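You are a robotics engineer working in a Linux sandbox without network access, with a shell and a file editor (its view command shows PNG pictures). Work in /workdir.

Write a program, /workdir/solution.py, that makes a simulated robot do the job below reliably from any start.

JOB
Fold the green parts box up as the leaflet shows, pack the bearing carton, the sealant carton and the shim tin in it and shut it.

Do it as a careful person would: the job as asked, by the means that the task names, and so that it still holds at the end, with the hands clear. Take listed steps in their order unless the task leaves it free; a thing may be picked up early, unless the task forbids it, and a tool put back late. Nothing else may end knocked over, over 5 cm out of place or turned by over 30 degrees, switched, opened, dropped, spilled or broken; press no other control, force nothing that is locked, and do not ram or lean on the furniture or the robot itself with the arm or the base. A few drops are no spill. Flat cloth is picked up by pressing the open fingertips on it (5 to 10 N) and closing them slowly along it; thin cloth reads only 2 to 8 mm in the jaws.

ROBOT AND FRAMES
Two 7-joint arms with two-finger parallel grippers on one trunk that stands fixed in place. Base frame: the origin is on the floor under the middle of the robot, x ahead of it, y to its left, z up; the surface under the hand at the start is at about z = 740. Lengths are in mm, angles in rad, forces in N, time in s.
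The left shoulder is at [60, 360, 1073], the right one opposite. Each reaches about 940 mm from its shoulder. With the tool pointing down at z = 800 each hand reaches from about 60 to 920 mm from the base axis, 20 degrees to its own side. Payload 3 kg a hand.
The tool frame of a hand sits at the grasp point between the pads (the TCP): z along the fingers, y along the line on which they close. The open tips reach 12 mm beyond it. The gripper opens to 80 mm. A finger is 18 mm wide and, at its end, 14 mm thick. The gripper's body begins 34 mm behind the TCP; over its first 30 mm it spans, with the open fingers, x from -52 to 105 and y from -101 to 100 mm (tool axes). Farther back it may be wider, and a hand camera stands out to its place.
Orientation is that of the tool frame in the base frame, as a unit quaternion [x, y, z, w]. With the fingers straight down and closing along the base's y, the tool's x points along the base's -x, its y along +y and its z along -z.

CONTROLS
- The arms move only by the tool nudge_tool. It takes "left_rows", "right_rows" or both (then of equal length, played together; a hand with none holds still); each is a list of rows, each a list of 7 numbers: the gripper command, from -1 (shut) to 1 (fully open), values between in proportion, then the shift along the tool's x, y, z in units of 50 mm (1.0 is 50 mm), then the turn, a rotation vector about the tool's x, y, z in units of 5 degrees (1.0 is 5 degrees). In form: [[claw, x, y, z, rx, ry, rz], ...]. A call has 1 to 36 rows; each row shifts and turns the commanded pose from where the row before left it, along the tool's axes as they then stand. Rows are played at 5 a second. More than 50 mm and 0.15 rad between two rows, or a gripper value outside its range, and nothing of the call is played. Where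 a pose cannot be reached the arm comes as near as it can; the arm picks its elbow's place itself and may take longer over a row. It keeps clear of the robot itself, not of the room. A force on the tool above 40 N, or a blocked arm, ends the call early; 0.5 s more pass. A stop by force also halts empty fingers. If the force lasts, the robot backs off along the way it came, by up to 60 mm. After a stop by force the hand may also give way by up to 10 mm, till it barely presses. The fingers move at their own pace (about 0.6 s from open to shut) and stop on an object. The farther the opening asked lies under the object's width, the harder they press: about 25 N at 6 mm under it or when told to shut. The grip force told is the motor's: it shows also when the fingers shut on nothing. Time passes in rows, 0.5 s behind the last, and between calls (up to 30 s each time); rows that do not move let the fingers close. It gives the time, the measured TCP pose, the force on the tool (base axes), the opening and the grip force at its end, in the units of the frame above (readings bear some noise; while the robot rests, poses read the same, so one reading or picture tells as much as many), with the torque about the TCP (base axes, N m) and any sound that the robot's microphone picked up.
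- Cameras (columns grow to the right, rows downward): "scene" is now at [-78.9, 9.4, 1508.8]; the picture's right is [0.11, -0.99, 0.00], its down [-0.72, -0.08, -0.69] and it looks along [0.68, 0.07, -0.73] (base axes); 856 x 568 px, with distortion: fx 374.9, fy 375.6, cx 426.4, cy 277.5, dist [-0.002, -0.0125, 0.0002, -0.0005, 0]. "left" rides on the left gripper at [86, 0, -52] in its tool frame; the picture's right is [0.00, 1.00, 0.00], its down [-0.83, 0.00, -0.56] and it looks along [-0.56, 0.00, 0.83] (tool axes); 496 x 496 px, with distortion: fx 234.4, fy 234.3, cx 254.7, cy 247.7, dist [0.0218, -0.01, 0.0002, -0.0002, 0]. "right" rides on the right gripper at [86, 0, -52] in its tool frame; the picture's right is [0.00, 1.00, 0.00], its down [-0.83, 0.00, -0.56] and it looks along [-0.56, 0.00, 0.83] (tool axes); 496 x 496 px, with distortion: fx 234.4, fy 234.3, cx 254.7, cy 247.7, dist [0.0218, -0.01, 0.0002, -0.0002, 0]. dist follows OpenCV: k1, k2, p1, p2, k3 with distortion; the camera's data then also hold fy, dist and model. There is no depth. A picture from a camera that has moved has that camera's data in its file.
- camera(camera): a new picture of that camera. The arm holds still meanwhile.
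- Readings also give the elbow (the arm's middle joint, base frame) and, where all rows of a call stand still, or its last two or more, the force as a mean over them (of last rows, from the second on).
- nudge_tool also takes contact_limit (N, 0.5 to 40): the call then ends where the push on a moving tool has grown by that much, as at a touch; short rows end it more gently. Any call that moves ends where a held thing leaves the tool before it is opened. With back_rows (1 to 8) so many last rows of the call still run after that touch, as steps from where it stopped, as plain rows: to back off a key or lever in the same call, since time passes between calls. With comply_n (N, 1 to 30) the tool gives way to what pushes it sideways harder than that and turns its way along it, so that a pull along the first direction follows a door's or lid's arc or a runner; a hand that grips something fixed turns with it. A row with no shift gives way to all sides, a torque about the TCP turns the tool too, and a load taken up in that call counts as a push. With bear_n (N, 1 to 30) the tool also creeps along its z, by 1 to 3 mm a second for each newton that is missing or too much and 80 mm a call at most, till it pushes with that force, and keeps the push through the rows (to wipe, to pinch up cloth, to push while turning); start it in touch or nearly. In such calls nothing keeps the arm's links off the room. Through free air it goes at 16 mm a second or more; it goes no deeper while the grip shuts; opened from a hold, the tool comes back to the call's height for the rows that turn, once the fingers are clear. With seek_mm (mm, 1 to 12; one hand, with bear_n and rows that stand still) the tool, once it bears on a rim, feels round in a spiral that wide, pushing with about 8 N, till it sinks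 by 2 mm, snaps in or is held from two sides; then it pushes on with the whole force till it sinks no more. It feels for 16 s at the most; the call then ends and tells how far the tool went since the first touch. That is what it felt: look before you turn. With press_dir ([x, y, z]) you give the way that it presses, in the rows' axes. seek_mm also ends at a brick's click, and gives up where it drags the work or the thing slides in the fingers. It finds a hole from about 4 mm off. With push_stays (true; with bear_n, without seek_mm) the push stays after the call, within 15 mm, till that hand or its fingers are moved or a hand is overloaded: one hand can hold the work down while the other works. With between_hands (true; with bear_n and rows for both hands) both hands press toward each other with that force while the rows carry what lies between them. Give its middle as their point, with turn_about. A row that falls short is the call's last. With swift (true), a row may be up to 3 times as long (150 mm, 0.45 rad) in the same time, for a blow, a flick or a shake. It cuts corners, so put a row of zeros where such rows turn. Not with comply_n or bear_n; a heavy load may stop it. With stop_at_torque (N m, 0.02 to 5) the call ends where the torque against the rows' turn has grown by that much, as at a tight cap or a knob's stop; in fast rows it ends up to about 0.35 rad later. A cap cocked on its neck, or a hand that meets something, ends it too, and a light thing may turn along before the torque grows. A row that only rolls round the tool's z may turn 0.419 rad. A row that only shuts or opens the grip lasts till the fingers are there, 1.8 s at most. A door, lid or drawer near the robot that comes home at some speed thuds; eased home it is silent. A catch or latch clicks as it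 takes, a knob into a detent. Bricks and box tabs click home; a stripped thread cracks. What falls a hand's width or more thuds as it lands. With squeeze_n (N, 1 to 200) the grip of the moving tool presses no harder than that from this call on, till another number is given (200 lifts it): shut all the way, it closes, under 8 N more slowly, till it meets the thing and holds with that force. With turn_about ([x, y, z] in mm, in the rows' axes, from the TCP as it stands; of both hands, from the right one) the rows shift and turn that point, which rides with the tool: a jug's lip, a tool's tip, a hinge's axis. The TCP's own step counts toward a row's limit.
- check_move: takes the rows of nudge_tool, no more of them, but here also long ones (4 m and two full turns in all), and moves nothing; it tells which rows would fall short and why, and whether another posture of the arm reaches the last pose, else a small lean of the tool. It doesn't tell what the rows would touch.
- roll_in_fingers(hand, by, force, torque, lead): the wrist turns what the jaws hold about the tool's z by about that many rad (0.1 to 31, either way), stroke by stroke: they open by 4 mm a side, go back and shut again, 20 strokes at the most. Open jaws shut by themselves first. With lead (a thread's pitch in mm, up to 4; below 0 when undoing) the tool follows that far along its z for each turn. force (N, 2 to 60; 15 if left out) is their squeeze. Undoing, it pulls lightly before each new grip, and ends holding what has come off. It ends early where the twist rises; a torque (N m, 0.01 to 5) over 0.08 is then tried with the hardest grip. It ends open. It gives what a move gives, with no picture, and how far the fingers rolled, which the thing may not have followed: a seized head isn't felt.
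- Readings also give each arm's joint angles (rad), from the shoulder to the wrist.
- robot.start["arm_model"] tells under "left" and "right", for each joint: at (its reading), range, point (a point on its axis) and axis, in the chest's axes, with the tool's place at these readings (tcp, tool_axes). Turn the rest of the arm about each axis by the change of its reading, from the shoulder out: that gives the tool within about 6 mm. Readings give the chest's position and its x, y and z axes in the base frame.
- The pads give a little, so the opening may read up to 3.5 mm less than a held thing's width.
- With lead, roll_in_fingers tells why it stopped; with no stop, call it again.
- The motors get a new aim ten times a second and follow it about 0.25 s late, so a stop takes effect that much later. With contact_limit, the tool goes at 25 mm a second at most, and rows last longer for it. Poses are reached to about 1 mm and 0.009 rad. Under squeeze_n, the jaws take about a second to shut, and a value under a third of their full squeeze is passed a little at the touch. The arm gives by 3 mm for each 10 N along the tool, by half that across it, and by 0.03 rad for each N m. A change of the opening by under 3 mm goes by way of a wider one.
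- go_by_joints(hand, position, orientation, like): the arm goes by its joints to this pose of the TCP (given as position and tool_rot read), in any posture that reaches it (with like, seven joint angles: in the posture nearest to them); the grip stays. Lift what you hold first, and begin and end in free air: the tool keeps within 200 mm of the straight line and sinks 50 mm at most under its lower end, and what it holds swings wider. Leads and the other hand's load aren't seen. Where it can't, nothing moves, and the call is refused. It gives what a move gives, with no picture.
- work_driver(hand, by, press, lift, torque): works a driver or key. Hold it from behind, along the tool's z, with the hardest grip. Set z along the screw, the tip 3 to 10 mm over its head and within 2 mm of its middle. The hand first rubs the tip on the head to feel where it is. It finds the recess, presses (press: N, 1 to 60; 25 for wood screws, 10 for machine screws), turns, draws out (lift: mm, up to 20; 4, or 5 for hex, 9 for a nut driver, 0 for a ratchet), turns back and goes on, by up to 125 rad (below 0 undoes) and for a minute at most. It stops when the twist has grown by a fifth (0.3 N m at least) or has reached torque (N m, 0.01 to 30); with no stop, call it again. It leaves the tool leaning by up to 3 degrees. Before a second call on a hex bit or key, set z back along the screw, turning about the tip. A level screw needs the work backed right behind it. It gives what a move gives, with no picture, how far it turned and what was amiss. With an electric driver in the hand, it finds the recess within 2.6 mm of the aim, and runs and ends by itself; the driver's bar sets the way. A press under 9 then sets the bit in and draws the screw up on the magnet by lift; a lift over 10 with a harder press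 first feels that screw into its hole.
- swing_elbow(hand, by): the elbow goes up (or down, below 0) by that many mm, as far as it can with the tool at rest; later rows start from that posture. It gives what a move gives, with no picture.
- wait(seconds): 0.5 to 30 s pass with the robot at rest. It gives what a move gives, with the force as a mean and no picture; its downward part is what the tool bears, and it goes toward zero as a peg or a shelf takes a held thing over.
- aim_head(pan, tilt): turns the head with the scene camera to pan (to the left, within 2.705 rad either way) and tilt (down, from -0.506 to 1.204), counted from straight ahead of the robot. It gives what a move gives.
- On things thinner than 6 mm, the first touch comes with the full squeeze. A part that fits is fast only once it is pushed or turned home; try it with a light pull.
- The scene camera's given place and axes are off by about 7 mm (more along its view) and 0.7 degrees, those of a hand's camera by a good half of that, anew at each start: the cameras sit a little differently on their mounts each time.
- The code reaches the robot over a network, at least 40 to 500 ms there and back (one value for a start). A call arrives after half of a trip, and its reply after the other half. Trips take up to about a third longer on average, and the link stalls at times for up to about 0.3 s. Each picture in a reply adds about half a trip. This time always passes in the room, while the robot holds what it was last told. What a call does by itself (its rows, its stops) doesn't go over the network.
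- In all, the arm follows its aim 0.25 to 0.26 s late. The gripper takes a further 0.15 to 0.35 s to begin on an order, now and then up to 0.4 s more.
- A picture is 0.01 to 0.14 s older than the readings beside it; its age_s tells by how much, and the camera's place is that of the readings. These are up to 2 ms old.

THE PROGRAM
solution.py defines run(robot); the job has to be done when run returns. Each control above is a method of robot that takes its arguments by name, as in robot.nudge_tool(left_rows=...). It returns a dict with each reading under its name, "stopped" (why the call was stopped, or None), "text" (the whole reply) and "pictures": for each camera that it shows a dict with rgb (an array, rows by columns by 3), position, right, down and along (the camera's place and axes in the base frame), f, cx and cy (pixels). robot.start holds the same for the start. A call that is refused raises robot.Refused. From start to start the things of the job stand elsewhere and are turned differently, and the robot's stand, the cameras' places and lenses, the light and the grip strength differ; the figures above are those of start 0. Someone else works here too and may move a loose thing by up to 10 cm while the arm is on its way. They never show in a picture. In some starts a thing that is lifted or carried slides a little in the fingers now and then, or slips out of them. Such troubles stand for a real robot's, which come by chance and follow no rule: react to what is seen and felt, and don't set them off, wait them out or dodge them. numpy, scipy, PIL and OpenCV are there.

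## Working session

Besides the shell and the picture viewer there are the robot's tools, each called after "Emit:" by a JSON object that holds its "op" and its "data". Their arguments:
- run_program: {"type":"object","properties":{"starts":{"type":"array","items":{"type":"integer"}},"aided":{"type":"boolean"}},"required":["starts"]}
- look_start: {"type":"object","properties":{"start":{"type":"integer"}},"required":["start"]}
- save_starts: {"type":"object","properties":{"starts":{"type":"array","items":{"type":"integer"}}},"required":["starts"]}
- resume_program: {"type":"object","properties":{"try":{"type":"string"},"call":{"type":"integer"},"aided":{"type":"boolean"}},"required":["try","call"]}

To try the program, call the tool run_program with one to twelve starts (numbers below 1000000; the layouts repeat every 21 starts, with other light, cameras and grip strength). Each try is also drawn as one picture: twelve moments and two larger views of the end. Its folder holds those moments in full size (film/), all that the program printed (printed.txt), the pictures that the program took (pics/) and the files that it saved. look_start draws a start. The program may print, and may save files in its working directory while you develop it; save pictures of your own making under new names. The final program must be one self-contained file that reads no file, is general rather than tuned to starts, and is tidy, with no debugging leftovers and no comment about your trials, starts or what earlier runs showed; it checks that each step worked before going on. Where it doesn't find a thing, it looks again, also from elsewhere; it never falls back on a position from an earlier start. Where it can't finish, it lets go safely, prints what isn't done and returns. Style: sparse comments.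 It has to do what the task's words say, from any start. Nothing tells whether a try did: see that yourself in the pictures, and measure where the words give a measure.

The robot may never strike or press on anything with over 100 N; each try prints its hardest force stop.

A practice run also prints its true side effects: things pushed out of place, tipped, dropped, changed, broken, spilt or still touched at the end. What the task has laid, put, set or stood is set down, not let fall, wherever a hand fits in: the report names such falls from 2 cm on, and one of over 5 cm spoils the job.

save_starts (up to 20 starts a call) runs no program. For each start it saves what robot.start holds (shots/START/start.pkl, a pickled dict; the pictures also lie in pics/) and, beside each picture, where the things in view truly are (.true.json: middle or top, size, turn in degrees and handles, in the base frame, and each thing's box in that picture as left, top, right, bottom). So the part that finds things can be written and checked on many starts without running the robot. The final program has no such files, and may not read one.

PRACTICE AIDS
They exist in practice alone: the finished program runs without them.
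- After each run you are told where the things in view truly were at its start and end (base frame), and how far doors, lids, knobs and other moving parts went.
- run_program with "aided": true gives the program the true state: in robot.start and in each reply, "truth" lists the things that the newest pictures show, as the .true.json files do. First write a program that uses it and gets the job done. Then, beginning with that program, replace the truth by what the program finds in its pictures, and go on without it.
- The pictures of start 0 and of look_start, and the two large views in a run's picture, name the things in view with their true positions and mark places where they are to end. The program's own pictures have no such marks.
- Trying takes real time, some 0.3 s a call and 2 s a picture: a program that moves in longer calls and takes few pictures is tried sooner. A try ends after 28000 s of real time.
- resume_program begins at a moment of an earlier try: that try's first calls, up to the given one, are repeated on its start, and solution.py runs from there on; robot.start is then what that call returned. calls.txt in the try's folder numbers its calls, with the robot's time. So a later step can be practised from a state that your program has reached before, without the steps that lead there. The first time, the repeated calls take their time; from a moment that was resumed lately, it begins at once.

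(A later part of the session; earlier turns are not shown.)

```bash
cd /workdir && cat src/b_see.py
```

```text
def mirrored(half):
    return half + [(-u, v) for u, v in half[::-1]]


def cut_pattern():
    """The flat blank. For each panel: its parent, a point on its crease, the way it runs from there, its outline."""
    panels = {
        'floor': (None, (0, 0), (0, 1), mirrored([(91.5, -96.5), (91.5, 96.5)])),
        'front': ('floor', (0, -96.5), (0, -1), mirrored([(92.5, -96.5), (92.5, -149.5)])),
        'top': ('front', (0, -149.5), (0, -1), mirrored([(88.5, -149.5), (88.5, -156.2)])),
        'inner': ('top', (0, -156.2), (0, -1), mirrored([(87.2, -156.2), (87.2, -207.6), (66, -207.6), (66, -210.6), (34, -210.6), (34, -207.6)])),
        'back': ('floor', (0, 96.5), (0, 1), mirrored([(92.5, 96.5), (92.5, 149.6)])),
        'lid': ('back', (0, 149.6), (0, 1), mirrored([(87.4, 149.6), (87.4, 332.5)])),
        'flap': ('lid', (0, 332.5), (0, 1), mirrored([(82, 332.5), (70, 376.6)])),
    }
    for su in (-1, 1):
        panels['side', su] = ('floor', (su * 91.5, 0), (su, 0), [(su * u, v) for u, v in ((91.5, -93), (144.1, -93), (144.1, 93), (91.5, 93))])
        wing = (87.4, 156), (102.4, 161), (117.4, 178), (131.4, 206), (131.4, 308), (87.4, 325)
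        panels['wing', su] = ('lid', (su * 87.4, 0), (su, 0), [(su * u, v) for u, v in wing])
        for sv in (-1, 1):
            ear = (95, 93), (142.3, 93), (142.3, 134), (131.7, 153.2), (95, 153.2)
            panels['ear', su, sv] = (('side', su), (0, sv * 93), (0, sv), [(su * u, sv * v) for u, v in ear])
    return panels


class Card:
    """The blank as hinged panels. A state is x, y, yaw and then each crease's angle."""
    PANELS = cut_pattern()
    NAMES = list(PANELS)

    def __init__(self):
        self.planes, samples = [], []
        for k, (_, crease, way, outline) in enumerate(self.PANELS.values()):
            outline = np.array(outline, float)
            self.planes.append(ConvexHull(outline).equations)
            sense = np.sign(cv2.contourArea(outline.astype(np.float32), True))
            for a, b in zip(outline, np.roll(outline, -1, axis=0)):
                length = np.linalg.norm(b - a)
                along = (b - a) / length
                out = sense * vec(along[1], -along[0])
                for t in np.linspace(2.5, length - 2.5, int(length / 5)) * (length > 10):
                    p = a + t * along
                    samples += [(k, (*p, z), (*along, 0), (*out, 0), (0, 0, z - 1.5), not self.covers(p + 0.5 * out)) for z in (0, 3)] if length > 10 else []
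        self.panel, self.point, self.along, self.out, self.face, self.cut = map(np.array, zip(*samples))

    def covers(self, p):
        return any(cv2.pointPolygonTest(np.float32(outline), tuple(p), False) > 0 for *_, outline in self.PANELS.values())

    def place(self, state):
        Rs, ts = [turn(UP, state[2]).as_matrix()], [vec(*state[:2], TABLE)]
        for (parent, crease, way, _), angle in zip(list(self.PANELS.values())[1:], state[3:]):
            k, R, pivot = self.NAMES.index(parent), turn((way[1], -way[0], 0), angle).as_matrix(), vec(*crease, 1.5)
            Rs.append(Rs[k] @ R)
            ts.append(ts[k] + Rs[k] @ (pivot - R @ pivot))
        return np.array(Rs), np.array(ts)

    def points(self, state, pick, offset=0):
        Rs, ts = self.place(state)
        return np.einsum('nij,nj->ni', Rs[self.panel[pick]], self.point[pick] + offset) + ts[self.panel[pick]]

    def visible(self, state, view, pick, anywhere=False):
        """Those of the picked rim points at which the camera should see the green end."""
        Rs, ts = self.place(state)
        eyes = np.einsum('kji,kj->ki', Rs, view.position - ts)
        sight = eyes[self.panel[pick]] - self.point[pick]
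        span = np.linalg.norm(sight, axis=1)
        facing = (sight * self.face[pick]).sum(axis=1) > 0.1 * span
        cut_shows = self.cut[pick] & (3 * view.picture['f'] * (sight * self.out[pick]).sum(axis=1) > 0.8 * span ** 2)
        pick, cut_shows = pick[facing], cut_shows[facing]

        def met(offset, nearest):
            P, hits = self.points(state, pick, offset), np.zeros(len(pick), bool)
            for k, (R, t, eye, planes) in enumerate(zip(Rs, ts, eyes, self.planes)):
                Q = (P - t) @ R
                share = (1.5 - Q[:, 2]) / (eye[2] - Q[:, 2] + 1e-9)
                hit = Q[:, :2] + share[:, None] * (eye[:2] - Q[:, :2])
                hits |= (self.panel[pick] != k) & (share > nearest) & (share < 1) & ((hit @ planes[:, :2].T + planes[:, 2]).max(axis=1) < 1.5)
            return hits
        out = self.out[pick]
        bare = ~met(3.5 * out, -np.inf) | (cut_shows & ~met(2 * out - self.face[pick], -0.002))
        return pick[bare & ~met(0, 0.002) & (anywhere | view.shows(self.points(state, pick)))]


WOOD, CARD = vec(196, 170, 130), vec(89, 138, 106)


def wood_hue(warm, yellow, light, clipped):
    """The wood's hue and brightness, from those of the samples that show wood or card."""
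    card = warm < -0.2
    warm, light = warm + 0.55 * card, light + 0.2 * card
    good = (np.abs(warm - 0.14) < 0.1) & (np.abs(yellow - 0.25) < 0.1) & (light > 4.3) & (clipped < 0.5)
    return [np.median(np.append(c[good], [usual] * 100)) for c, usual in ((warm, 0.14), (yellow, 0.25), (light, 5.1))]


class View:
    def __init__(self, camera, picture, mount, gains=(1, 1, 1)):
        self.camera, self.picture, self.mount = camera, picture, mount
        self.position = vec(*picture['position'])
        self.axes = np.array([picture[k] for k in ('right', 'down', 'along')], float)
        raw = cv2.GaussianBlur(np.float32(picture['rgb']), (0, 0), 0.7)
        self.rgb = raw * np.float32(gains)
        full_r, full_g, full_b = cv2.split(np.clip((raw - 244) / 7, 0, 1))
        high_r, _, high_b = cv2.split(np.clip((raw - 225) / 120, -0.1, 0.1))
        self.glare = full_g * (self.on_bench(full_g).mean() > 0.1)
        # Hues are measured against the bench's wood, so that light and colour cast drop out.
        r, g, b = cv2.split(np.log(self.rgb + 8))
        warm0, yellow0, light0 = wood_hue(*map(self.on_bench, (r - g, g - b, g, full_r + full_g + full_b)))
        pale, light = b + yellow0 - g, g - light0
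        # A clipped channel is raised to what wood, or for blue what white, would give there.
        pale += full_b * np.maximum(0.25 - pale, 0)
        g += self.glare * np.maximum(pale, 0)
        warm, yellow = r - g - warm0, g - b - yellow0
        warm += full_r * np.maximum(-warm, 0)

        def over(*terms):
            return np.clip(0.5 + 6 * np.minimum.reduce(terms), 0, 1)
        self.green = np.clip(np.minimum((-warm - 0.12) / 0.3, (yellow + 0.3) / 0.15), 0, 1)
        orange = np.maximum.reduce([over(warm - 0.25, yellow - 0.02), over(warm - 0.11, yellow + 0.2 - 0.33 * warm, warm - yellow - 0.06),
                                    over(warm + yellow - 0.2, yellow, high_r, 0.5 - full_b)])
        blue = np.maximum(over(-warm - 0.2, -yellow - 0.38), over(-warm - yellow - 0.68, high_b))
        red = over(warm - 0.16, 0.3 * warm - yellow - 0.15 + 0.6 * high_r)
        white = over(pale - 0.12, 0.3 - np.abs(warm + 0.14), light + 0.5)
        white -= cv2.morphologyEx(white * self.glare, cv2.MORPH_OPEN, np.ones((31, 31)))
        self.colours = {'orange': orange, 'red': red, 'blue': blue, 'white': white}

    def rays(self, P):
        c = Rot.from_rotvec(np.radians(self.mount[3:])).apply((P - self.position) @ self.axes.T - self.mount[:3])
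        return np.clip(c[:, :2] / np.maximum(c[:, 2:], 1e-3), -2, 2)

    def pixels(self, P):
        pic, (x, y) = self.picture, self.rays(P).T
        k1, k2, p1, p2, k3 = pic.get('dist', (0,) * 5)
        r = x * x + y * y
        s = 1 + r * (k1 + r * (k2 + r * k3))
        return np.stack([pic['f'] * (x * s + 2 * p1 * x * y + p2 * (r + 2 * x * x)) + pic['cx'],
                         pic.get('fy', pic['f']) * (y * s + p1 * (r + 2 * y * y) + 2 * p2 * x * y) + pic['cy']], axis=1)

    def shows(self, P):
        """Within the picture and, for a hand's camera, not behind the open fingers."""
        (x, y), q = self.rays(P).T, self.pixels(P)
        inside = (q > 4).all(axis=1) & (q < vec(*self.rgb.shape[1::-1]) - 5).all(axis=1) & (np.hypot(x, y) < 1.5)
        return inside & ((self.camera == 'scene') | (y < np.interp(np.abs(x), [0.32, 0.34, 0.68, 1.1], [0.88, 0.26, 0.26, 0.6])))

    def sample(self, image, q):
        return map_coordinates(image, [q[..., 1], q[..., 0]], order=1, mode='nearest')

    def on_bench(self, image):
        P = BENCH[35:115:2, ::2].reshape(-1, 3)
        return np.append(self.sample(image, self.pixels(P[self.shows(P)])), image.mean())

    def white_balance(self):
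        """The gains that give the bench and the blank their usual colours."""
        rgb = np.stack([self.on_bench(channel) for channel in cv2.split(self.rgb + 1)], axis=1)
        warm = rgb[:, :1] / rgb[:, 1:2]
        gains = (np.where(warm < 0.78 * np.percentile(warm, 85), CARD, WOOD) / rgb)[rgb.max(axis=1) < 245]
        return np.median(gains, axis=0) if len(gains) > 150 else np.ones(3)

    def border(self, q, normal, window):
        """How far along each normal the green ends (pixels); nan where it doesn't within the window."""
        steps = np.arange(-window - 2, window + 2.1, 0.5)
        line = q[:, None] + steps[:, None] * normal[:, None]
        green, tint = self.sample(self.green, line), self.sample(self.rgb[..., 1] - self.rgb[..., 0], line)
        drop = (tint[:, :-2] - tint[:, 2:])[:, 3:-3]
        ends = (green[:, :-8] > 0.6) & (np.minimum(green[:, 6:-2], green[:, 8:]) < 0.4)
        ends &= (drop >= np.roll(drop, 1, axis=1)) & (drop >= np.roll(drop, -1, axis=1)) & (drop > 1.5)
        ends[:, [0, -1]] = False
        i, rows = np.argmin(np.where(ends, np.abs(steps[4:-4]), np.inf), axis=1), np.arange(len(q))
        a, b, c = drop[rows, i - 1], drop[rows, i], drop[rows, (i + 1) % drop.shape[1]]
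        return np.where(ends[rows, i], steps[4:-4][i] + 0.25 * (a - c) / np.minimum(a - 2 * b + c, -1e-6), np.nan)


class BoxFinder:
    """Fits the hinged panels to the rims of the green in the pictures."""

    def __init__(self):
        self.card = Card()
        self.state = np.zeros(2 + len(Card.NAMES))

    def index(self, name):
        return 2 + Card.NAMES.index(name)

    def __getitem__(self, name):
        return self.state[self.index(name)]

    def __setitem__(self, name, angle):
        self.state[self.index(name)] = angle

    def match(self, state, view, window, pick=None):
        card = self.card
        pick = card.visible(state, view, np.arange(len(card.cut)) if pick is None else pick)
        q = view.pixels(card.points(state, pick))
        along = view.pixels(card.points(state, pick, card.along[pick])) - q
        normal = np.stack([along[:, 1], -along[:, 0]], axis=1) / np.linalg.norm(along, axis=1, keepdims=True)
        normal *= np.sign(((view.pixels(card.points(state, pick, card.out[pick])) - q) * normal).sum(axis=1, keepdims=True))
        return pick, q, normal, view.border(q, normal, window)

    def search(self, views, reach, step, spin, turn_step):
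        """Try a grid of places and turns for the one with green just inside the rims and none just outside."""
        card, state = self.card, self.state
        centre = Frame(*state[:3]).point(0, 85)
        shifts = np.array([(x, y, 0) for x, y in product(np.arange(-reach, reach + 1, step), repeat=2)], float)
        spins = np.arange(-spin, spin + 0.1, turn_step)
        score = np.zeros((len(spins), len(shifts)))
        for view in views:
            pick = card.visible(state, view, np.arange(len(card.cut)), anywhere=True)[::3]
            for sign, (i, angle) in product((1, -1), enumerate(spins)):
                P = turn(UP, angle).apply(card.points(state, pick, -sign * (step * 0.7 + 2) * card.out[pick]) - centre) + centre
                q = view.pixels((P + shifts[:, None]).reshape(-1, 3))
                score[i] += sign * view.sample(view.green, q).reshape(len(shifts), -1).sum(axis=1)
        i, j = np.unravel_index(score.argmax(), score.shape)
        state[:2] = (centre + shifts[j] + turn(UP, spins[i]).apply(Frame(*state[:3]).origin - centre))[:2]
        state[2] += spins[i]

    def swing(self, views, names, options):
        """Set these creases to that of the options which the rims beyond them agree with best."""
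        card, ks = self.card, [self.index(name) for name in names]
        state = self.state.copy()
        state[ks] += 10
        rim = np.flatnonzero(np.linalg.norm(card.points(state, slice(None)) - card.points(self.state, slice(None)), axis=1) > 1.5)
        options, scores = [self.state[ks], *options], []
        for state[ks] in options:
            scores.append(sum(np.nan_to_num(1 - (self.match(state, v, 3, rim)[3] / 3.5) ** 2, nan=-0.6).sum() for v in views))
        scores[0] += 3
        self.state[ks] = options[int(np.argmax(scores))]

    def refine(self, views, windows=(7, 4, 3, 3), mounts=()):
        """Least squares on the state, and on the cameras' mounts if these are given. Returns the share of the rim that fits."""
        n = len(self.state)
        x = prior = np.concatenate([self.state, np.zeros(6 * len(mounts))])
        spread = np.array([50, 50, 20] + [2.5 if abs(self[k]) > 0.5 and k != 'top' else 0.01 for k in Card.NAMES[1:]] + [3, 3, 3, 0.4, 0.4, 0.4] * len(mounts))
        for window in windows:
            matches = []
            for view in views:
                pick, q, normal, off = self.match(x[:n], view, window)
                ok = np.isfinite(off)
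                matches.append((view, pick[ok], q[ok] + off[ok, None] * normal[ok], normal[ok]))

            def errors(x):
                for mount, values in zip(mounts, x[n:].reshape(-1, 6)):
                    mount[:] = values
                P = self.card.points(x[:n], slice(None))
                return np.concatenate([((v.pixels(P[pick]) - q) * normal).sum(axis=1) for v, pick, q, normal in matches] + [(x - prior) / spread])
            x = least_squares(errors, x, bounds=(prior - 4 * spread, prior + 4 * spread), loss='soft_l1', f_scale=0.7, x_scale=spread, max_nfev=7).x
            errors(x)
        self.state = x[:n]
        seen = np.concatenate([np.abs(self.match(self.state, view, 2)[3]) < 1.4 for view in views])
        return seen.mean() if len(seen) > 40 else 0


THINGS = {'bearing carton': ((52, 52, 19), 'blue'), 'sealant carton': ((115, 32, 21), 'orange'), 'shim tin': ((53, 53, 19), 'red')}
BENCH = np.stack(np.meshgrid(np.arange(440, 1100, 4.0), np.arange(-520, 760, 4.0), [TABLE], indexing='ij'), axis=-1)[:, :, 0]


def from_above(view, image, height=0):
    """The image laid onto a level plane over the bench; nan where the view doesn't reach."""
    P = BENCH.reshape(-1, 3) + height * UP
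    return np.where(view.shows(P), view.sample(image, view.pixels(P)), np.nan).reshape(BENCH.shape[:2])


def outline(name, margin, n=28):
    """Points round a thing's top; for the tin, round its label."""
    ring = np.stack([cosd(np.arange(n) * 360 / n), sind(np.arange(n) * 360 / n)], axis=1)
    if name == 'shim tin':
        return ring * (22 + margin)
    return ring / np.abs(ring).max(axis=1, keepdims=True) * (vec(*THINGS[name][0][:2]) / 2 + margin)


def likeness(view, name, poses, margin):
    """How well the thing's colours fill its top and end at its rim, for each (x, y, floor, yaw, pitch, roll); 1 at best."""
    (_, _, height), colour = THINGS[name]
    own = view.colours[colour]
    body = own if name == 'shim tin' else np.maximum(own, view.colours['white'])
    axes = Rot.from_euler('ZYX', poses[:, 3:], degrees=True).inv().as_matrix()

    def read(image, points, z):
        P = (np.insert(points, 2, z - height / 2, axis=1) @ axes + poses[:, None, :3] + (TABLE + height / 2) * UP).reshape(-1, 3)
        return np.where(view.shows(P), view.sample(image, view.pixels(P)), 0.4 * (image is body)).reshape(len(poses), -1)
    inner, outer = outline(name, -margin), outline(name, margin)
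    beyond = np.minimum(read(body, outer, 0), read(body, outer, height))
    filled = np.mean([read(body, inner, z) for z in ([height, height, 3] if name == 'sealant carton' else [height])], axis=(0, 2))
    tint = read(own, np.concatenate([inner * 0.5, inner * 0.85]), height).mean(axis=1)
    return (filled - beyond.mean(axis=1)) * np.minimum(tint / 0.2, 1)


def find_thing(view, name, floor=0):
    """(likeness, x, y, floor, yaw) of the best match in this view for the thing lying flat."""
    (length, width, height), colour = THINGS[name]
    tinted = cv2.blur(np.nan_to_num(from_above(view, view.colours[colour], floor + height)), (9, 9)) > 0.12
    yaws = [0] if name == 'shim tin' else np.arange(0, 90 if length == width else 180, 12)
    seeds = np.array([(x, y, floor, yaw, 0, 0) for x, y, _ in BENCH[::2, ::2][tinted[::2, ::2]] for yaw in yaws])
    steps = np.array(list(product(range(-4, 5), range(-4, 5), [0], range(-4, 5) if len(yaws) > 1 else [0], [0], [0])))
    found = [(0, 0, 0, 0, 0)]
    if len(seeds):
        scores = np.concatenate([likeness(view, name, part, 5) for part in np.array_split(seeds, len(seeds) // 4000 + 1)])
        while len(found) < 4 and scores.max() > 0.3:
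            best = seeds[scores.argmax()]
            scores[np.linalg.norm(seeds[:, :2] - best[:2], axis=1) < 40] = 0
            for shift, spin, margin in ((3, 3, 4), (1, 1.5, 2)):
                poses = best + steps * (shift, shift, 0, spin, 0, 0)
                fine, wide = likeness(view, name, poses, margin), likeness(view, name, poses, 3.5)
                best = np.average(poses, axis=0, weights=np.exp(40 * (fine + wide - (fine + wide).max())))
            found.append((wide.max(), *best[:4]))
    return max(found)


def survey_thing(views, name):
    """The same from several views, for a thing that may lean or lie on another."""
    def agreement(poses, margin):
        return np.sort([likeness(view, name, poses, margin) for view in views], axis=0)[-3:].mean(axis=0)
    draw, found = np.random.default_rng(0), []
    for _, x, y, _, yaw in sorted(find_thing(view, name, floor) for view in views for floor in (0, 24))[-3:]:
        pose, spread = vec(x, y, 12, yaw, 0, 0), np.diag(vec(14, 14, 12, 10, 16, 12) ** 2)
        for margin in (6, 6, 5, 5, 4, 3, 2.5, 2.5):
            poses = draw.multivariate_normal(pose, spread, 900)
            best = poses[np.argsort(agreement(poses, margin))[-50:]]
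            pose, spread = best.mean(axis=0), 2 * np.cov(best.T)
        found.append((agreement(pose[None], 3.5)[0], *pose[:4]))
    return max(found)


def room_map(views, box):
    """How far each spot of the bench is from anything big and white or green that isn't the blank: the leaflets."""
    maps = np.array([from_above(v, np.where(v.glare > 0.5, np.nan, np.maximum(v.colours['white'], v.green))) for v in views])
    solid = np.nansum(maps, axis=0) > 0.5 * np.maximum(np.isfinite(maps).sum(axis=0), 1)
    u, v, _ = box.local(BENCH.reshape(-1, 3)).T
    solid &= ((np.abs(u) > 160) | (v < -225) | (v > 392)).reshape(solid.shape) & (BENCH[..., 0] > 800)
    _, labels, stats, _ = cv2.connectedComponentsWithStats(cv2.morphologyEx(np.uint8(solid), cv2.MORPH_OPEN, np.ones((7, 7))))
    # What stands upright hides the bench behind it.
    upright = (stats[:, 4] >= 300) & (stats[:, 1] + stats[:, 3] > len(BENCH) - 8)
    return 4 * cv2.distanceTransform(np.uint8((labels == 0) | ~upright[labels]), cv2.DIST_L2, 3).clip(0, 500)


class Eyes:
    def __init__(self, robot):
        self.robot = robot
        self.reset()

    def reset(self):
        self.mounts = {camera: np.zeros(6) for camera in (*HANDS, 'scene')}
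        self.gains = {}

    def views(self, *cameras):
        pictures = {c: self.robot.camera(camera=c)['pictures'][c] for c in cameras}
        for c in pictures.keys() - self.gains.keys():
            self.gains[c] = View(c, pictures[c], self.mounts[c]).white_balance()
        return [View(c, pictures[c], self.mounts[c], self.gains[c]) for c in cameras]
```

```bash
cd /workdir && cp -r src bak/src_076 && cp solution.py bak/solution_final_076.py && python3 -m pyflakes solution.py 2>&1 | head; grep -n "truth\|dbg\|open(" solution.py | head; grep -n "#" solution.py | head -60
```

```text
python3.13: No module named pyflakes
351:        # Hues are measured against the bench's wood, so that light and colour cast drop out.
355:        # A clipped channel is raised to what wood, or for blue what white, would give there.
574:    # What stands upright hides the bench behind it.
735:        # The arm gives outward under load; drawing it in cancels that.
850:            # Bending the ear draws the side wall outward, so that is nudged upright again.
894:            # The wall is hooked over already: the outer finger raises it first.
897:        # Spiralling in keeps the narrow top steep, so that the tabs pass over the floor.
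1076:            # A flap that has missed lies on the front wall and holds the lid up.
1242:                # Glare may hide the colours, so it is looked at from farther back as well.
1256:            # A thing that leans on the tray stops the palm early, but may lie between the pads all the same.
1396:        # The thing is carried high only to pass the front wall.
1412:            # A thing that has slipped into the tray is taken up again and set down, where the fingers fit.
```

Emit:
{"op": "run_program", "data": {"starts": [77,78,79,80,81,82,83,84,85,86,87,88], "aided": false}}

```text
start 77: the program ran to its end; ended at 944 s after 412 calls; force stops 0; side effects: none; picture: runs/076_start77/film.png
truly, at the start (base frame, mm): green parts box middle [720.0, 140.0, 741.0], turned -7.0 degrees; bearing carton middle [663.0, -193.0, 749.0], turned -168.0 degrees; green parts box inside top [720.0, 142.0, 743.0], turned -7.0 degrees; sealant carton middle [536.0, -19.0, 750.0], turned -93.0 degrees; shim tin middle [793.0, -182.0, 749.0], turned -152.0 degrees; green parts box left side middle [602.0, 154.0, 741.0], turned to 0.0 degrees (shut 90.0, open 0.0); green parts box left back ear middle [617.0, 276.0, 741.0], turned to 0.0 degrees (shut 90.0, open 0.0); green parts box left front ear middle [588.0, 33.0, 741.0], turned to -0.0 degrees (shut 90.0, open 0.0); green parts box back wall middle [734.0, 263.0, 741.0], turned to -0.0 degrees (shut 90.0, open 0.0); green parts box front wall middle [705.0, 18.0, 741.0], turned to -0.0 degrees (shut 90.0, open 0.0); green parts box left lid wing middle [642.0, 396.0, 741.0], turned to 0.0 degrees (shut 90.0, open 0.0); green parts box wall top middle [701.0, -12.0, 741.0], turned to -0.0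 degrees (shut 90.0, open 0.0); green parts box inner wall middle [698.0, -41.0, 741.0], turned to -0.0 degrees (shut 90.0, open 0.0); green parts box lid middle [749.0, 380.0, 741.0], turned to 0.0 degrees (shut 90.0, open 0.0); green parts box right side middle [837.0, 126.0, 741.0], turned to 0.0 degrees (shut 90.0, open 0.0); green parts box right back ear middle [851.0, 248.0, 741.0], turned to 0.0 degrees (shut 90.0, open 0.0)
truly, at the end (base frame, mm): green parts box wall top middle [649.0, -126.0, 795.0], turned to 85.6 degrees (shut 90.0, open 0.0); green parts box left lid wing middle [562.0, -28.0, 771.0], turned to 88.0 degrees (shut 90.0, open 0.0); green parts box left side middle [557.0, -32.0, 768.0], turned to 89.5 degrees (shut 90.0, open 0.0); green parts box left back ear middle [587.0, 62.0, 768.0], turned to 89.6 degrees (shut 90.0, open 0.0); green parts box inner wall middle [649.0, -122.0, 769.0], turned to 93.6 degrees (shut 90.0, open 0.0); green parts box front wall middle [649.0, -129.0, 768.0], turned to 89.5 degrees (shut 90.0, open 0.0); green parts box lid flap middle [649.0, -117.0, 768.0], turned to 86.2 degrees (shut 90.0, open 0.0); green parts box lid middle [649.0, -25.0, 792.0], turned to 93.6 degrees (shut 90.0, open 0.0); green parts box back wall middle [650.0, 66.0, 768.0], turned to 87.7 degrees (shut 90.0, open 0.0); green parts box right side middle [741.0, -32.0, 768.0], turned to 89.5 degrees (shut 90.0, open 0.0)
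truly, parts that move: green parts box left side turns from 90 (shut) to 0 (open) degrees: 0 at the start, 0 to 147.8 on the way, 89.5 at the end; green parts box left back ear turns from 90 (shut) to 0 (open) degrees: 0 at the start, -32.1 to 143.9 on the way, 89.6 at the end; green parts box left front ear turns from 90 (shut) to 0 (open) degrees: -0 at the start, -29.6 to 145.5 on the way, 89.6 at the end; green parts box back wall turns from 90 (shut) to 0 (open) degrees: -0 at the start, -1.3 to 90.5 on the way, 87.7 at the end; green parts box front wall turns from 90 (shut) to 0 (open) degrees: -0 at the start, -0 to 90.9 on the way, 89.5 at the end; green parts box left lid wing turns from 90 (shut) to 0 (open) degrees: 0 at the start, 0 to 145.2 on the way, 88 at the end; green parts box wall top turns from 90 (shut) to 0 (open) degrees: -0 at the start, -0.5 to 89.1 on the way, 85.6 at the end; green parts box inner wall turns from 90 (shut) to 0 (open) degrees: -0 at the start, -0.3 to 116.7 on the way, 93.6 at the end
The box is folded, packed and shut.

start 78: the program ran to its end; ended at 77 s after 35 calls; force stops 0; side effects: none; picture: runs/076_start78/film.png
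truly, at the start (base frame, mm): green parts box middle [719.0, 216.0, 741.0], turned -2.0 degrees; bearing carton middle [764.0, -140.0, 749.0], turned 80.0 degrees; green parts box inside top [719.0, 218.0, 743.0], turned -2.0 degrees; sealant carton middle [882.0, -72.0, 750.0], turned 161.0 degrees; shim tin middle [661.0, -195.0, 749.0], turned -94.0 degrees; green parts box left side middle [601.0, 220.0, 741.0], turned to 0.0 degrees (shut 90.0, open 0.0); green parts box left back ear middle [605.0, 343.0, 741.0], turned to 0.0 degrees (shut 90.0, open 0.0); green parts box left front ear middle [598.0, 98.0, 741.0], turned to -0.0 degrees (shut 90.0, open 0.0); green parts box back wall middle [723.0, 340.0, 741.0], turned to -0.0 degrees (shut 90.0, open 0.0); green parts box left lid wing middle [619.0, 465.0, 741.0], turned to 0.0 degrees (shut 90.0, open 0.0); green parts box front wall middle [715.0, 93.0, 741.0], turned to -0.0 degrees (shut 90.0, open 0.0); green parts box lid middle [727.0, 458.0, 741.0], turned to 0.0 degrees (shut 90.0, open 0.0); green parts box wall top middle [715.0, 63.0, 741.0], turned to -0.0 degrees (shut 90.0, open 0.0); green parts box inner wall middle [714.0, 34.0, 741.0], turned to -0.0 degrees (shut 90.0, open 0.0); selector rail middle [620.0, -525.0, 759.0], turned -90.0 degrees; selector rail middle [576.0, -525.0, 759.0], turned -90.0 degrees
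truly, at the end (base frame, mm): green parts box middle [719.0, 216.0, 741.0], turned -2.0 degrees; bearing carton middle [764.0, -140.0, 749.0], turned 80.0 degrees; green parts box inside top [719.0, 218.0, 743.0], turned -2.0 degrees; sealant carton middle [923.0, -15.0, 750.0], turned 162.0 degrees; shim tin middle [661.0, -195.0, 749.0], turned -94.0 degrees; green parts box left back ear middle [605.0, 343.0, 741.0], turned to 0.0 degrees (shut 90.0, open 0.0); green parts box left lid wing middle [619.0, 465.0, 741.0], turned to 0.0 degrees (shut 90.0, open 0.0); green parts box left side middle [601.0, 220.0, 741.0], turned to 0.0 degrees (shut 90.0, open 0.0); green parts box back wall middle [723.0, 340.0, 741.0], turned to -0.0 degrees (shut 90.0, open 0.0); green parts box lid middle [727.0, 458.0, 741.0], turned to 0.0 degrees (shut 90.0, open 0.0); green parts box lid flap middle [731.0, 571.0, 741.0], turned to 0.0 degrees (shut 90.0, open 0.0); selector rail middle [576.0, -525.0, 759.0], turned -90.0 degrees; selector rail middle [620.0, -525.0, 759.0], turned -90.0 degrees; selector rail middle [664.0, -525.0, 759.0], turned -90.0 degrees; green parts box left front ear middle [598.0, 98.0, 741.0], turned to -0.0 degrees (shut 90.0, open 0.0); green parts box right back ear middle [841.0, 335.0, 741.0], turned to 0.0 degrees (shut 90.0, open 0.0)
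truly, parts that move: green parts box left side turns from 90 (shut) to 0 (open) degrees: 0 at the start, 0 to 0 on the way, 0 at the end; green parts box left back ear turns from 90 (shut) to 0 (open) degrees: 0 at the start, 0 to 0 on the way, 0 at the end; green parts box left front ear turns from 90 (shut) to 0 (open) degrees: -0 at the start, -0 to -0 on the way, -0 at the end; green parts box back wall turns from 90 (shut) to 0 (open) degrees: -0 at the start, -0 to -0 on the way, -0 at the end; green parts box left lid wing turns from 90 (shut) to 0 (open) degrees: 0 at the start, 0 to 0 on the way, 0 at the end; green parts box front wall turns from 90 (shut) to 0 (open) degrees: -0 at the start, -0 to -0 on the way, -0 at the end; green parts box lid turns from 90 (shut) to 0 (open) degrees: 0 at the start, 0 to 0 on the way, 0 at the end; green parts box wall top turns from 90 (shut) to 0 (open) degrees: -0 at the start, -0 to -0 on the way, -0 at the end
Not done: fold the box, pack it, shut it (the bearing carton lies where it cannot be moved).

start 79: the program ran to its end; ended at 978 s after 397 calls; force stops 0; side effects: none; picture: runs/076_start79/film.png
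truly, at the start (base frame, mm): green parts box middle [672.0, 168.0, 741.0], turned 15.0 degrees; bearing carton middle [735.0, -124.0, 749.0], turned -14.0 degrees; green parts box inside top [671.0, 170.0, 743.0], turned 15.0 degrees; sealant carton middle [585.0, -222.0, 750.0], turned 135.0 degrees; shim tin middle [887.0, -165.0, 749.0], turned 84.0 degrees; green parts box left back ear middle [527.0, 257.0, 741.0], turned to 0.0 degrees (shut 90.0, open 0.0); green parts box left lid wing middle [506.0, 378.0, 741.0], turned to 0.0 degrees (shut 90.0, open 0.0); green parts box left side middle [557.0, 138.0, 741.0], turned to 0.0 degrees (shut 90.0, open 0.0); green parts box back wall middle [641.0, 287.0, 741.0], turned to -0.0 degrees (shut 90.0, open 0.0); green parts box lid middle [611.0, 401.0, 741.0], turned to 0.0 degrees (shut 90.0, open 0.0); green parts box left front ear middle [589.0, 20.0, 741.0], turned to -0.0 degrees (shut 90.0, open 0.0); green parts box right back ear middle [755.0, 316.0, 741.0], turned to 0.0 degrees (shut 90.0, open 0.0); green parts box lid flap middle [582.0, 511.0, 741.0], turned to 0.0 degrees (shut 90.0, open 0.0); green parts box right lid wing middle [714.0, 432.0, 741.0], turned to 0.0 degrees (shut 90.0, open 0.0); green parts box front wall middle [703.0, 49.0, 741.0], turned to -0.0 degrees (shut 90.0, open 0.0); green parts box right side middle [786.0, 198.0, 741.0], turned to 0.0 degrees (shut 90.0, open 0.0)
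truly, at the end (base frame, mm): green parts box wall top middle [650.0, -130.0, 795.0], turned to 84.4 degrees (shut 90.0, open 0.0); green parts box left lid wing middle [562.0, -33.0, 773.0], turned to 88.3 degrees (shut 90.0, open 0.0); green parts box left side middle [558.0, -37.0, 768.0], turned to 89.4 degrees (shut 90.0, open 0.0); green parts box left back ear middle [587.0, 57.0, 768.0], turned to 89.5 degrees (shut 90.0, open 0.0); green parts box lid flap middle [650.0, -122.0, 771.0], turned to 86.8 degrees (shut 90.0, open 0.0); green parts box inner wall middle [650.0, -126.0, 769.0], turned to 94.8 degrees (shut 90.0, open 0.0); green parts box front wall middle [650.0, -133.0, 768.0], turned to 89.5 degrees (shut 90.0, open 0.0); green parts box lid middle [650.0, -29.0, 794.0], turned to 92.9 degrees (shut 90.0, open 0.0); green parts box back wall middle [649.0, 61.0, 768.0], turned to 87.6 degrees (shut 90.0, open 0.0); green parts box right side middle [741.0, -36.0, 768.0], turned to 89.4 degrees (shut 90.0, open 0.0)
truly, parts that move: green parts box left back ear turns from 90 (shut) to 0 (open) degrees: 0 at the start, -28.2 to 144.7 on the way, 89.5 at the end; green parts box left lid wing turns from 90 (shut) to 0 (open) degrees: 0 at the start, 0 to 149.7 on the way, 88.3 at the end; green parts box left side turns from 90 (shut) to 0 (open) degrees: 0 at the start, 0 to 147 on the way, 89.4 at the end; green parts box back wall turns from 90 (shut) to 0 (open) degrees: -0 at the start, -1.7 to 90.5 on the way, 87.6 at the end; green parts box lid turns from 90 (shut) to 0 (open) degrees: 0 at the start, -0.8 to 92.9 on the way, 92.9 at the end; green parts box left front ear turns from 90 (shut) to 0 (open) degrees: -0 at the start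, -28.3 to 144.3 on the way, 89.9 at the end; green parts box right back ear turns from 90 (shut) to 0 (open) degrees: 0 at the start, -27.9 to 144.3 on the way, 89.5 at the end; green parts box lid flap turns from 90 (shut) to 0 (open) degrees: 0 at the start, -0.1 to 110.8 on the way, 86.8 at the end
The box is folded, packed and shut.

start 80: the program ran to its end; ended at 981 s after 413 calls; force stops 0; side effects: none; picture: runs/076_start80/film.png
truly, at the start (base frame, mm): green parts box middle [721.0, 313.0, 741.0], turned 0.0 degrees; bearing carton middle [710.0, -45.0, 749.0], turned -135.0 degrees; green parts box inside top [721.0, 314.0, 743.0], turned 0.0 degrees; sealant carton middle [862.0, -66.0, 750.0], turned 38.0 degrees; shim tin middle [759.0, 72.0, 749.0], turned -58.0 degrees; green parts box left side middle [603.0, 313.0, 741.0], turned to 0.0 degrees (shut 90.0, open 0.0); green parts box left back ear middle [603.0, 435.0, 741.0], turned to 0.0 degrees (shut 90.0, open 0.0); green parts box left front ear middle [602.0, 190.0, 741.0], turned to -0.0 degrees (shut 90.0, open 0.0); green parts box back wall middle [721.0, 436.0, 741.0], turned to -0.0 degrees (shut 90.0, open 0.0); green parts box left lid wing middle [614.0, 558.0, 741.0], turned to 0.0 degrees (shut 90.0, open 0.0); green parts box front wall middle [720.0, 189.0, 741.0], turned to -0.0 degrees (shut 90.0, open 0.0); selector rail middle [576.0, -425.0, 759.0], turned -90.0 degrees; selector rail middle [620.0, -425.0, 759.0], turned -90.0 degrees; green parts box wall top middle [720.0, 159.0, 741.0], turned to -0.0 degrees (shut 90.0, open 0.0); green parts box lid middle [721.0, 554.0, 741.0], turned to 0.0 degrees (shut 90.0, open 0.0);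 selector rail middle [664.0, -425.0, 759.0], turned -90.0 degrees
truly, at the end (base frame, mm): green parts box wall top middle [645.0, -127.0, 795.0], turned to 83.6 degrees (shut 90.0, open 0.0); green parts box left lid wing middle [559.0, -29.0, 773.0], turned to 88.7 degrees (shut 90.0, open 0.0); green parts box left side middle [554.0, -32.0, 768.0], turned to 89.3 degrees (shut 90.0, open 0.0); green parts box left back ear middle [585.0, 60.0, 768.0], turned to 89.5 degrees (shut 90.0, open 0.0); green parts box lid flap middle [645.0, -119.0, 772.0], turned to 87.3 degrees (shut 90.0, open 0.0); green parts box inner wall middle [645.0, -124.0, 769.0], turned to 95.6 degrees (shut 90.0, open 0.0); green parts box front wall middle [645.0, -131.0, 768.0], turned to 89.5 degrees (shut 90.0, open 0.0); green parts box lid middle [646.0, -27.0, 794.0], turned to 92.5 degrees (shut 90.0, open 0.0); green parts box back wall middle [648.0, 64.0, 768.0], turned to 87.6 degrees (shut 90.0, open 0.0); green parts box right side middle [738.0, -35.0, 768.0], turned to 89.3 degrees (shut 90.0, open 0.0); selector rail middle [576.0, -425.0, 759.0], turned -90.0 degrees; selector rail middle [620.0, -425.0, 759.0], turned -90.0 degrees; selector rail middle [664.0, -425.0, 759.0], turned -90.0 degrees
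truly, parts that move: green parts box left side turns from 90 (shut) to 0 (open) degrees: 0 at the start, 0 to 146.9 on the way, 89.3 at the end; green parts box left back ear turns from 90 (shut) to 0 (open) degrees: 0 at the start, -27.9 to 138.9 on the way, 89.5 at the end; green parts box left front ear turns from 90 (shut) to 0 (open) degrees: -0 at the start, -27.9 to 143.9 on the way, 89.6 at the end; green parts box back wall turns from 90 (shut) to 0 (open) degrees: -0 at the start, -1.1 to 90.5 on the way, 87.6 at the end; green parts box left lid wing turns from 90 (shut) to 0 (open) degrees: 0 at the start, 0 to 150.4 on the way, 88.7 at the end; green parts box front wall turns from 90 (shut) to 0 (open) degrees: -0 at the start, -0 to 91.2 on the way, 89.5 at the end; green parts box wall top turns from 90 (shut) to 0 (open) degrees: -0 at the start, -0.4 to 88.9 on the way, 83.6 at the end; green parts box lid turns from 90 (shut) to 0 (open) degrees: 0 at the start, -0.3 to 92.5 on the way, 92.5 at the end
The box is folded, packed and shut.

start 81: the program ran to its end; ended at 923 s after 395 calls; force stops 0; side effects: none; picture: runs/076_start81/film.png
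truly, at the start (base frame, mm): green parts box middle [662.0, 396.0, 741.0], turned -1.0 degrees; bearing carton middle [882.0, -38.0, 749.0], turned 172.0 degrees; green parts box inside top [662.0, 397.0, 743.0], turned -1.0 degrees; sealant carton middle [604.0, -45.0, 750.0], turned -19.0 degrees; shim tin middle [777.0, 24.0, 749.0], turned -44.0 degrees; green parts box left front ear middle [543.0, 275.0, 741.0], turned to -0.0 degrees (shut 90.0, open 0.0); green parts box left side middle [544.0, 397.0, 741.0], turned to 0.0 degrees (shut 90.0, open 0.0); green parts box left back ear middle [546.0, 520.0, 741.0], turned to 0.0 degrees (shut 90.0, open 0.0); green parts box front wall middle [661.0, 272.0, 741.0], turned to -0.0 degrees (shut 90.0, open 0.0); green parts box wall top middle [660.0, 243.0, 741.0], turned to -0.0 degrees (shut 90.0, open 0.0); green parts box inner wall middle [660.0, 213.0, 741.0], turned to -0.0 degrees (shut 90.0, open 0.0); green parts box back wall middle [664.0, 519.0, 741.0], turned to -0.0 degrees (shut 90.0, open 0.0); selector rail middle [576.0, -475.0, 759.0], turned -90.0 degrees; selector rail middle [620.0, -475.0, 759.0], turned -90.0 degrees; green parts box left lid wing middle [558.0, 642.0, 741.0], turned to 0.0 degrees (shut 90.0, open 0.0); selector rail middle [664.0, -475.0, 759.0], turned -90.0 degrees
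truly, at the end (base frame, mm): green parts box middle [639.0, -35.0, 741.0], turned -3.0 degrees; green parts box wall top middle [634.0, -129.0, 795.0], turned to 84.8 degrees (shut 90.0, open 0.0); green parts box left lid wing middle [551.0, -27.0, 774.0], turned to 87.9 degrees (shut 90.0, open 0.0); green parts box left side middle [547.0, -30.0, 768.0], turned to 89.3 degrees (shut 90.0, open 0.0); green parts box lid flap middle [634.0, -120.0, 772.0], turned to 87.3 degrees (shut 90.0, open 0.0); green parts box left back ear middle [581.0, 61.0, 768.0], turned to 89.5 degrees (shut 90.0, open 0.0); green parts box inner wall middle [634.0, -125.0, 769.0], turned to 94.4 degrees (shut 90.0, open 0.0); green parts box front wall middle [634.0, -132.0, 768.0], turned to 89.5 degrees (shut 90.0, open 0.0); green parts box lid middle [639.0, -28.0, 794.0], turned to 92.4 degrees (shut 90.0, open 0.0); green parts box back wall middle [644.0, 62.0, 768.0], turned to 87.6 degrees (shut 90.0, open 0.0); green parts box right lid wing middle [726.0, -36.0, 773.0], turned to 89.8 degrees (shut 90.0, open 0.0); green parts box right side middle [730.0, -40.0, 768.0], turned to 89.3 degrees (shut 90.0, open 0.0); selector rail middle [576.0, -475.0, 759.0], turned -90.0 degrees; selector rail middle [620.0, -475.0, 759.0], turned -90.0 degrees
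truly, parts that move: green parts box left front ear turns from 90 (shut) to 0 (open) degrees: -0 at the start, -29.2 to 144 on the way, 89.6 at the end; green parts box left side turns from 90 (shut) to 0 (open) degrees: 0 at the start, 0 to 147.2 on the way, 89.3 at the end; green parts box left back ear turns from 90 (shut) to 0 (open) degrees: 0 at the start, -29.2 to 144.9 on the way, 89.5 at the end; green parts box front wall turns from 90 (shut) to 0 (open) degrees: -0 at the start, -0 to 91.1 on the way, 89.5 at the end; green parts box wall top turns from 90 (shut) to 0 (open) degrees: -0 at the start, -0.4 to 89 on the way, 84.8 at the end; green parts box inner wall turns from 90 (shut) to 0 (open) degrees: -0 at the start, -0.3 to 121.4 on the way, 94.4 at the end; green parts box back wall turns from 90 (shut) to 0 (open) degrees: -0 at the start, -1.4 to 90.5 on the way, 87.6 at the end; green parts box left lid wing turns from 90 (shut) to 0 (open) degrees: 0 at the start, 0 to 147.4 on the way, 87.9 at the end
The box is folded, packed and shut.

start 82: the program ran to its end; ended at 1000 s after 443 calls; force stops 1, the hardest at 40 N; side effects: none; picture: runs/076_start82/film.png
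truly, at the start (base frame, mm): green parts box middle [690.0, 216.0, 741.0], turned 23.0 degrees; bearing carton middle [620.0, -81.0, 749.0], turned 28.0 degrees; green parts box inside top [690.0, 217.0, 743.0], turned 23.0 degrees; sealant carton middle [735.0, -230.0, 750.0], turned -63.0 degrees; shim tin middle [775.0, -49.0, 749.0], turned -76.0 degrees; green parts box left back ear middle [534.0, 283.0, 741.0], turned to 0.0 degrees (shut 90.0, open 0.0); green parts box left side middle [581.0, 170.0, 741.0], turned to 0.0 degrees (shut 90.0, open 0.0); green parts box back wall middle [643.0, 329.0, 741.0], turned to -0.0 degrees (shut 90.0, open 0.0); green parts box left lid wing middle [496.0, 400.0, 741.0], turned to 0.0 degrees (shut 90.0, open 0.0); green parts box lid middle [597.0, 438.0, 741.0], turned to 0.0 degrees (shut 90.0, open 0.0); green parts box left front ear middle [629.0, 57.0, 741.0], turned to -0.0 degrees (shut 90.0, open 0.0); green parts box right back ear middle [752.0, 374.0, 741.0], turned to 0.0 degrees (shut 90.0, open 0.0); selector rail middle [620.0, -525.0, 759.0], turned -90.0 degrees; selector rail middle [664.0, -525.0, 759.0], turned -90.0 degrees; selector rail middle [576.0, -525.0, 759.0], turned -90.0 degrees; green parts box front wall middle [738.0, 102.0, 741.0], turned to -0.0 degrees (shut 90.0, open 0.0)
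truly, at the end (base frame, mm): green parts box wall top middle [649.0, -117.0, 795.0], turned to 84.4 degrees (shut 90.0, open 0.0); green parts box left lid wing middle [562.0, -19.0, 774.0], turned to 87.9 degrees (shut 90.0, open 0.0); green parts box left side middle [558.0, -23.0, 768.0], turned to 89.3 degrees (shut 90.0, open 0.0); green parts box left back ear middle [588.0, 70.0, 768.0], turned to 89.5 degrees (shut 90.0, open 0.0); green parts box lid flap middle [649.0, -109.0, 773.0], turned to 87.5 degrees (shut 90.0, open 0.0); green parts box lid middle [650.0, -17.0, 795.0], turned to 92.2 degrees (shut 90.0, open 0.0); green parts box inner wall middle [649.0, -114.0, 769.0], turned to 94.8 degrees (shut 90.0, open 0.0); green parts box front wall middle [649.0, -121.0, 768.0], turned to 89.5 degrees (shut 90.0, open 0.0); green parts box back wall middle [650.0, 74.0, 768.0], turned to 87.6 degrees (shut 90.0, open 0.0); green parts box right lid wing middle [737.0, -21.0, 774.0], turned to 87.9 degrees (shut 90.0, open 0.0); green parts box right side middle [741.0, -25.0, 768.0], turned to 89.3 degrees (shut 90.0, open 0.0)
truly, parts that move: green parts box left back ear turns from 90 (shut) to 0 (open) degrees: 0 at the start, -27.9 to 142.7 on the way, 89.5 at the end; green parts box left side turns from 90 (shut) to 0 (open) degrees: 0 at the start, 0 to 146.9 on the way, 89.3 at the end; green parts box back wall turns from 90 (shut) to 0 (open) degrees: -0 at the start, -1.5 to 90.5 on the way, 87.6 at the end; green parts box left lid wing turns from 90 (shut) to 0 (open) degrees: 0 at the start, 0 to 149.2 on the way, 87.9 at the end; green parts box lid turns from 90 (shut) to 0 (open) degrees: 0 at the start, -1.1 to 92.2 on the way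, 92.2 at the end; green parts box left front ear turns from 90 (shut) to 0 (open) degrees: -0 at the start, -27.9 to 142.5 on the way, 89.9 at the end; green parts box right back ear turns from 90 (shut) to 0 (open) degrees: 0 at the start, -27.9 to 146 on the way, 89.5 at the end; green parts box front wall turns from 90 (shut) to 0 (open) degrees: -0 at the start, -0 to 91.2 on the way, 89.5 at the end
The box is folded, packed and shut.

start 83: the program ran to its end; ended at 937 s after 398 calls; force stops 0; side effects: none; picture: runs/076_start83/film.png
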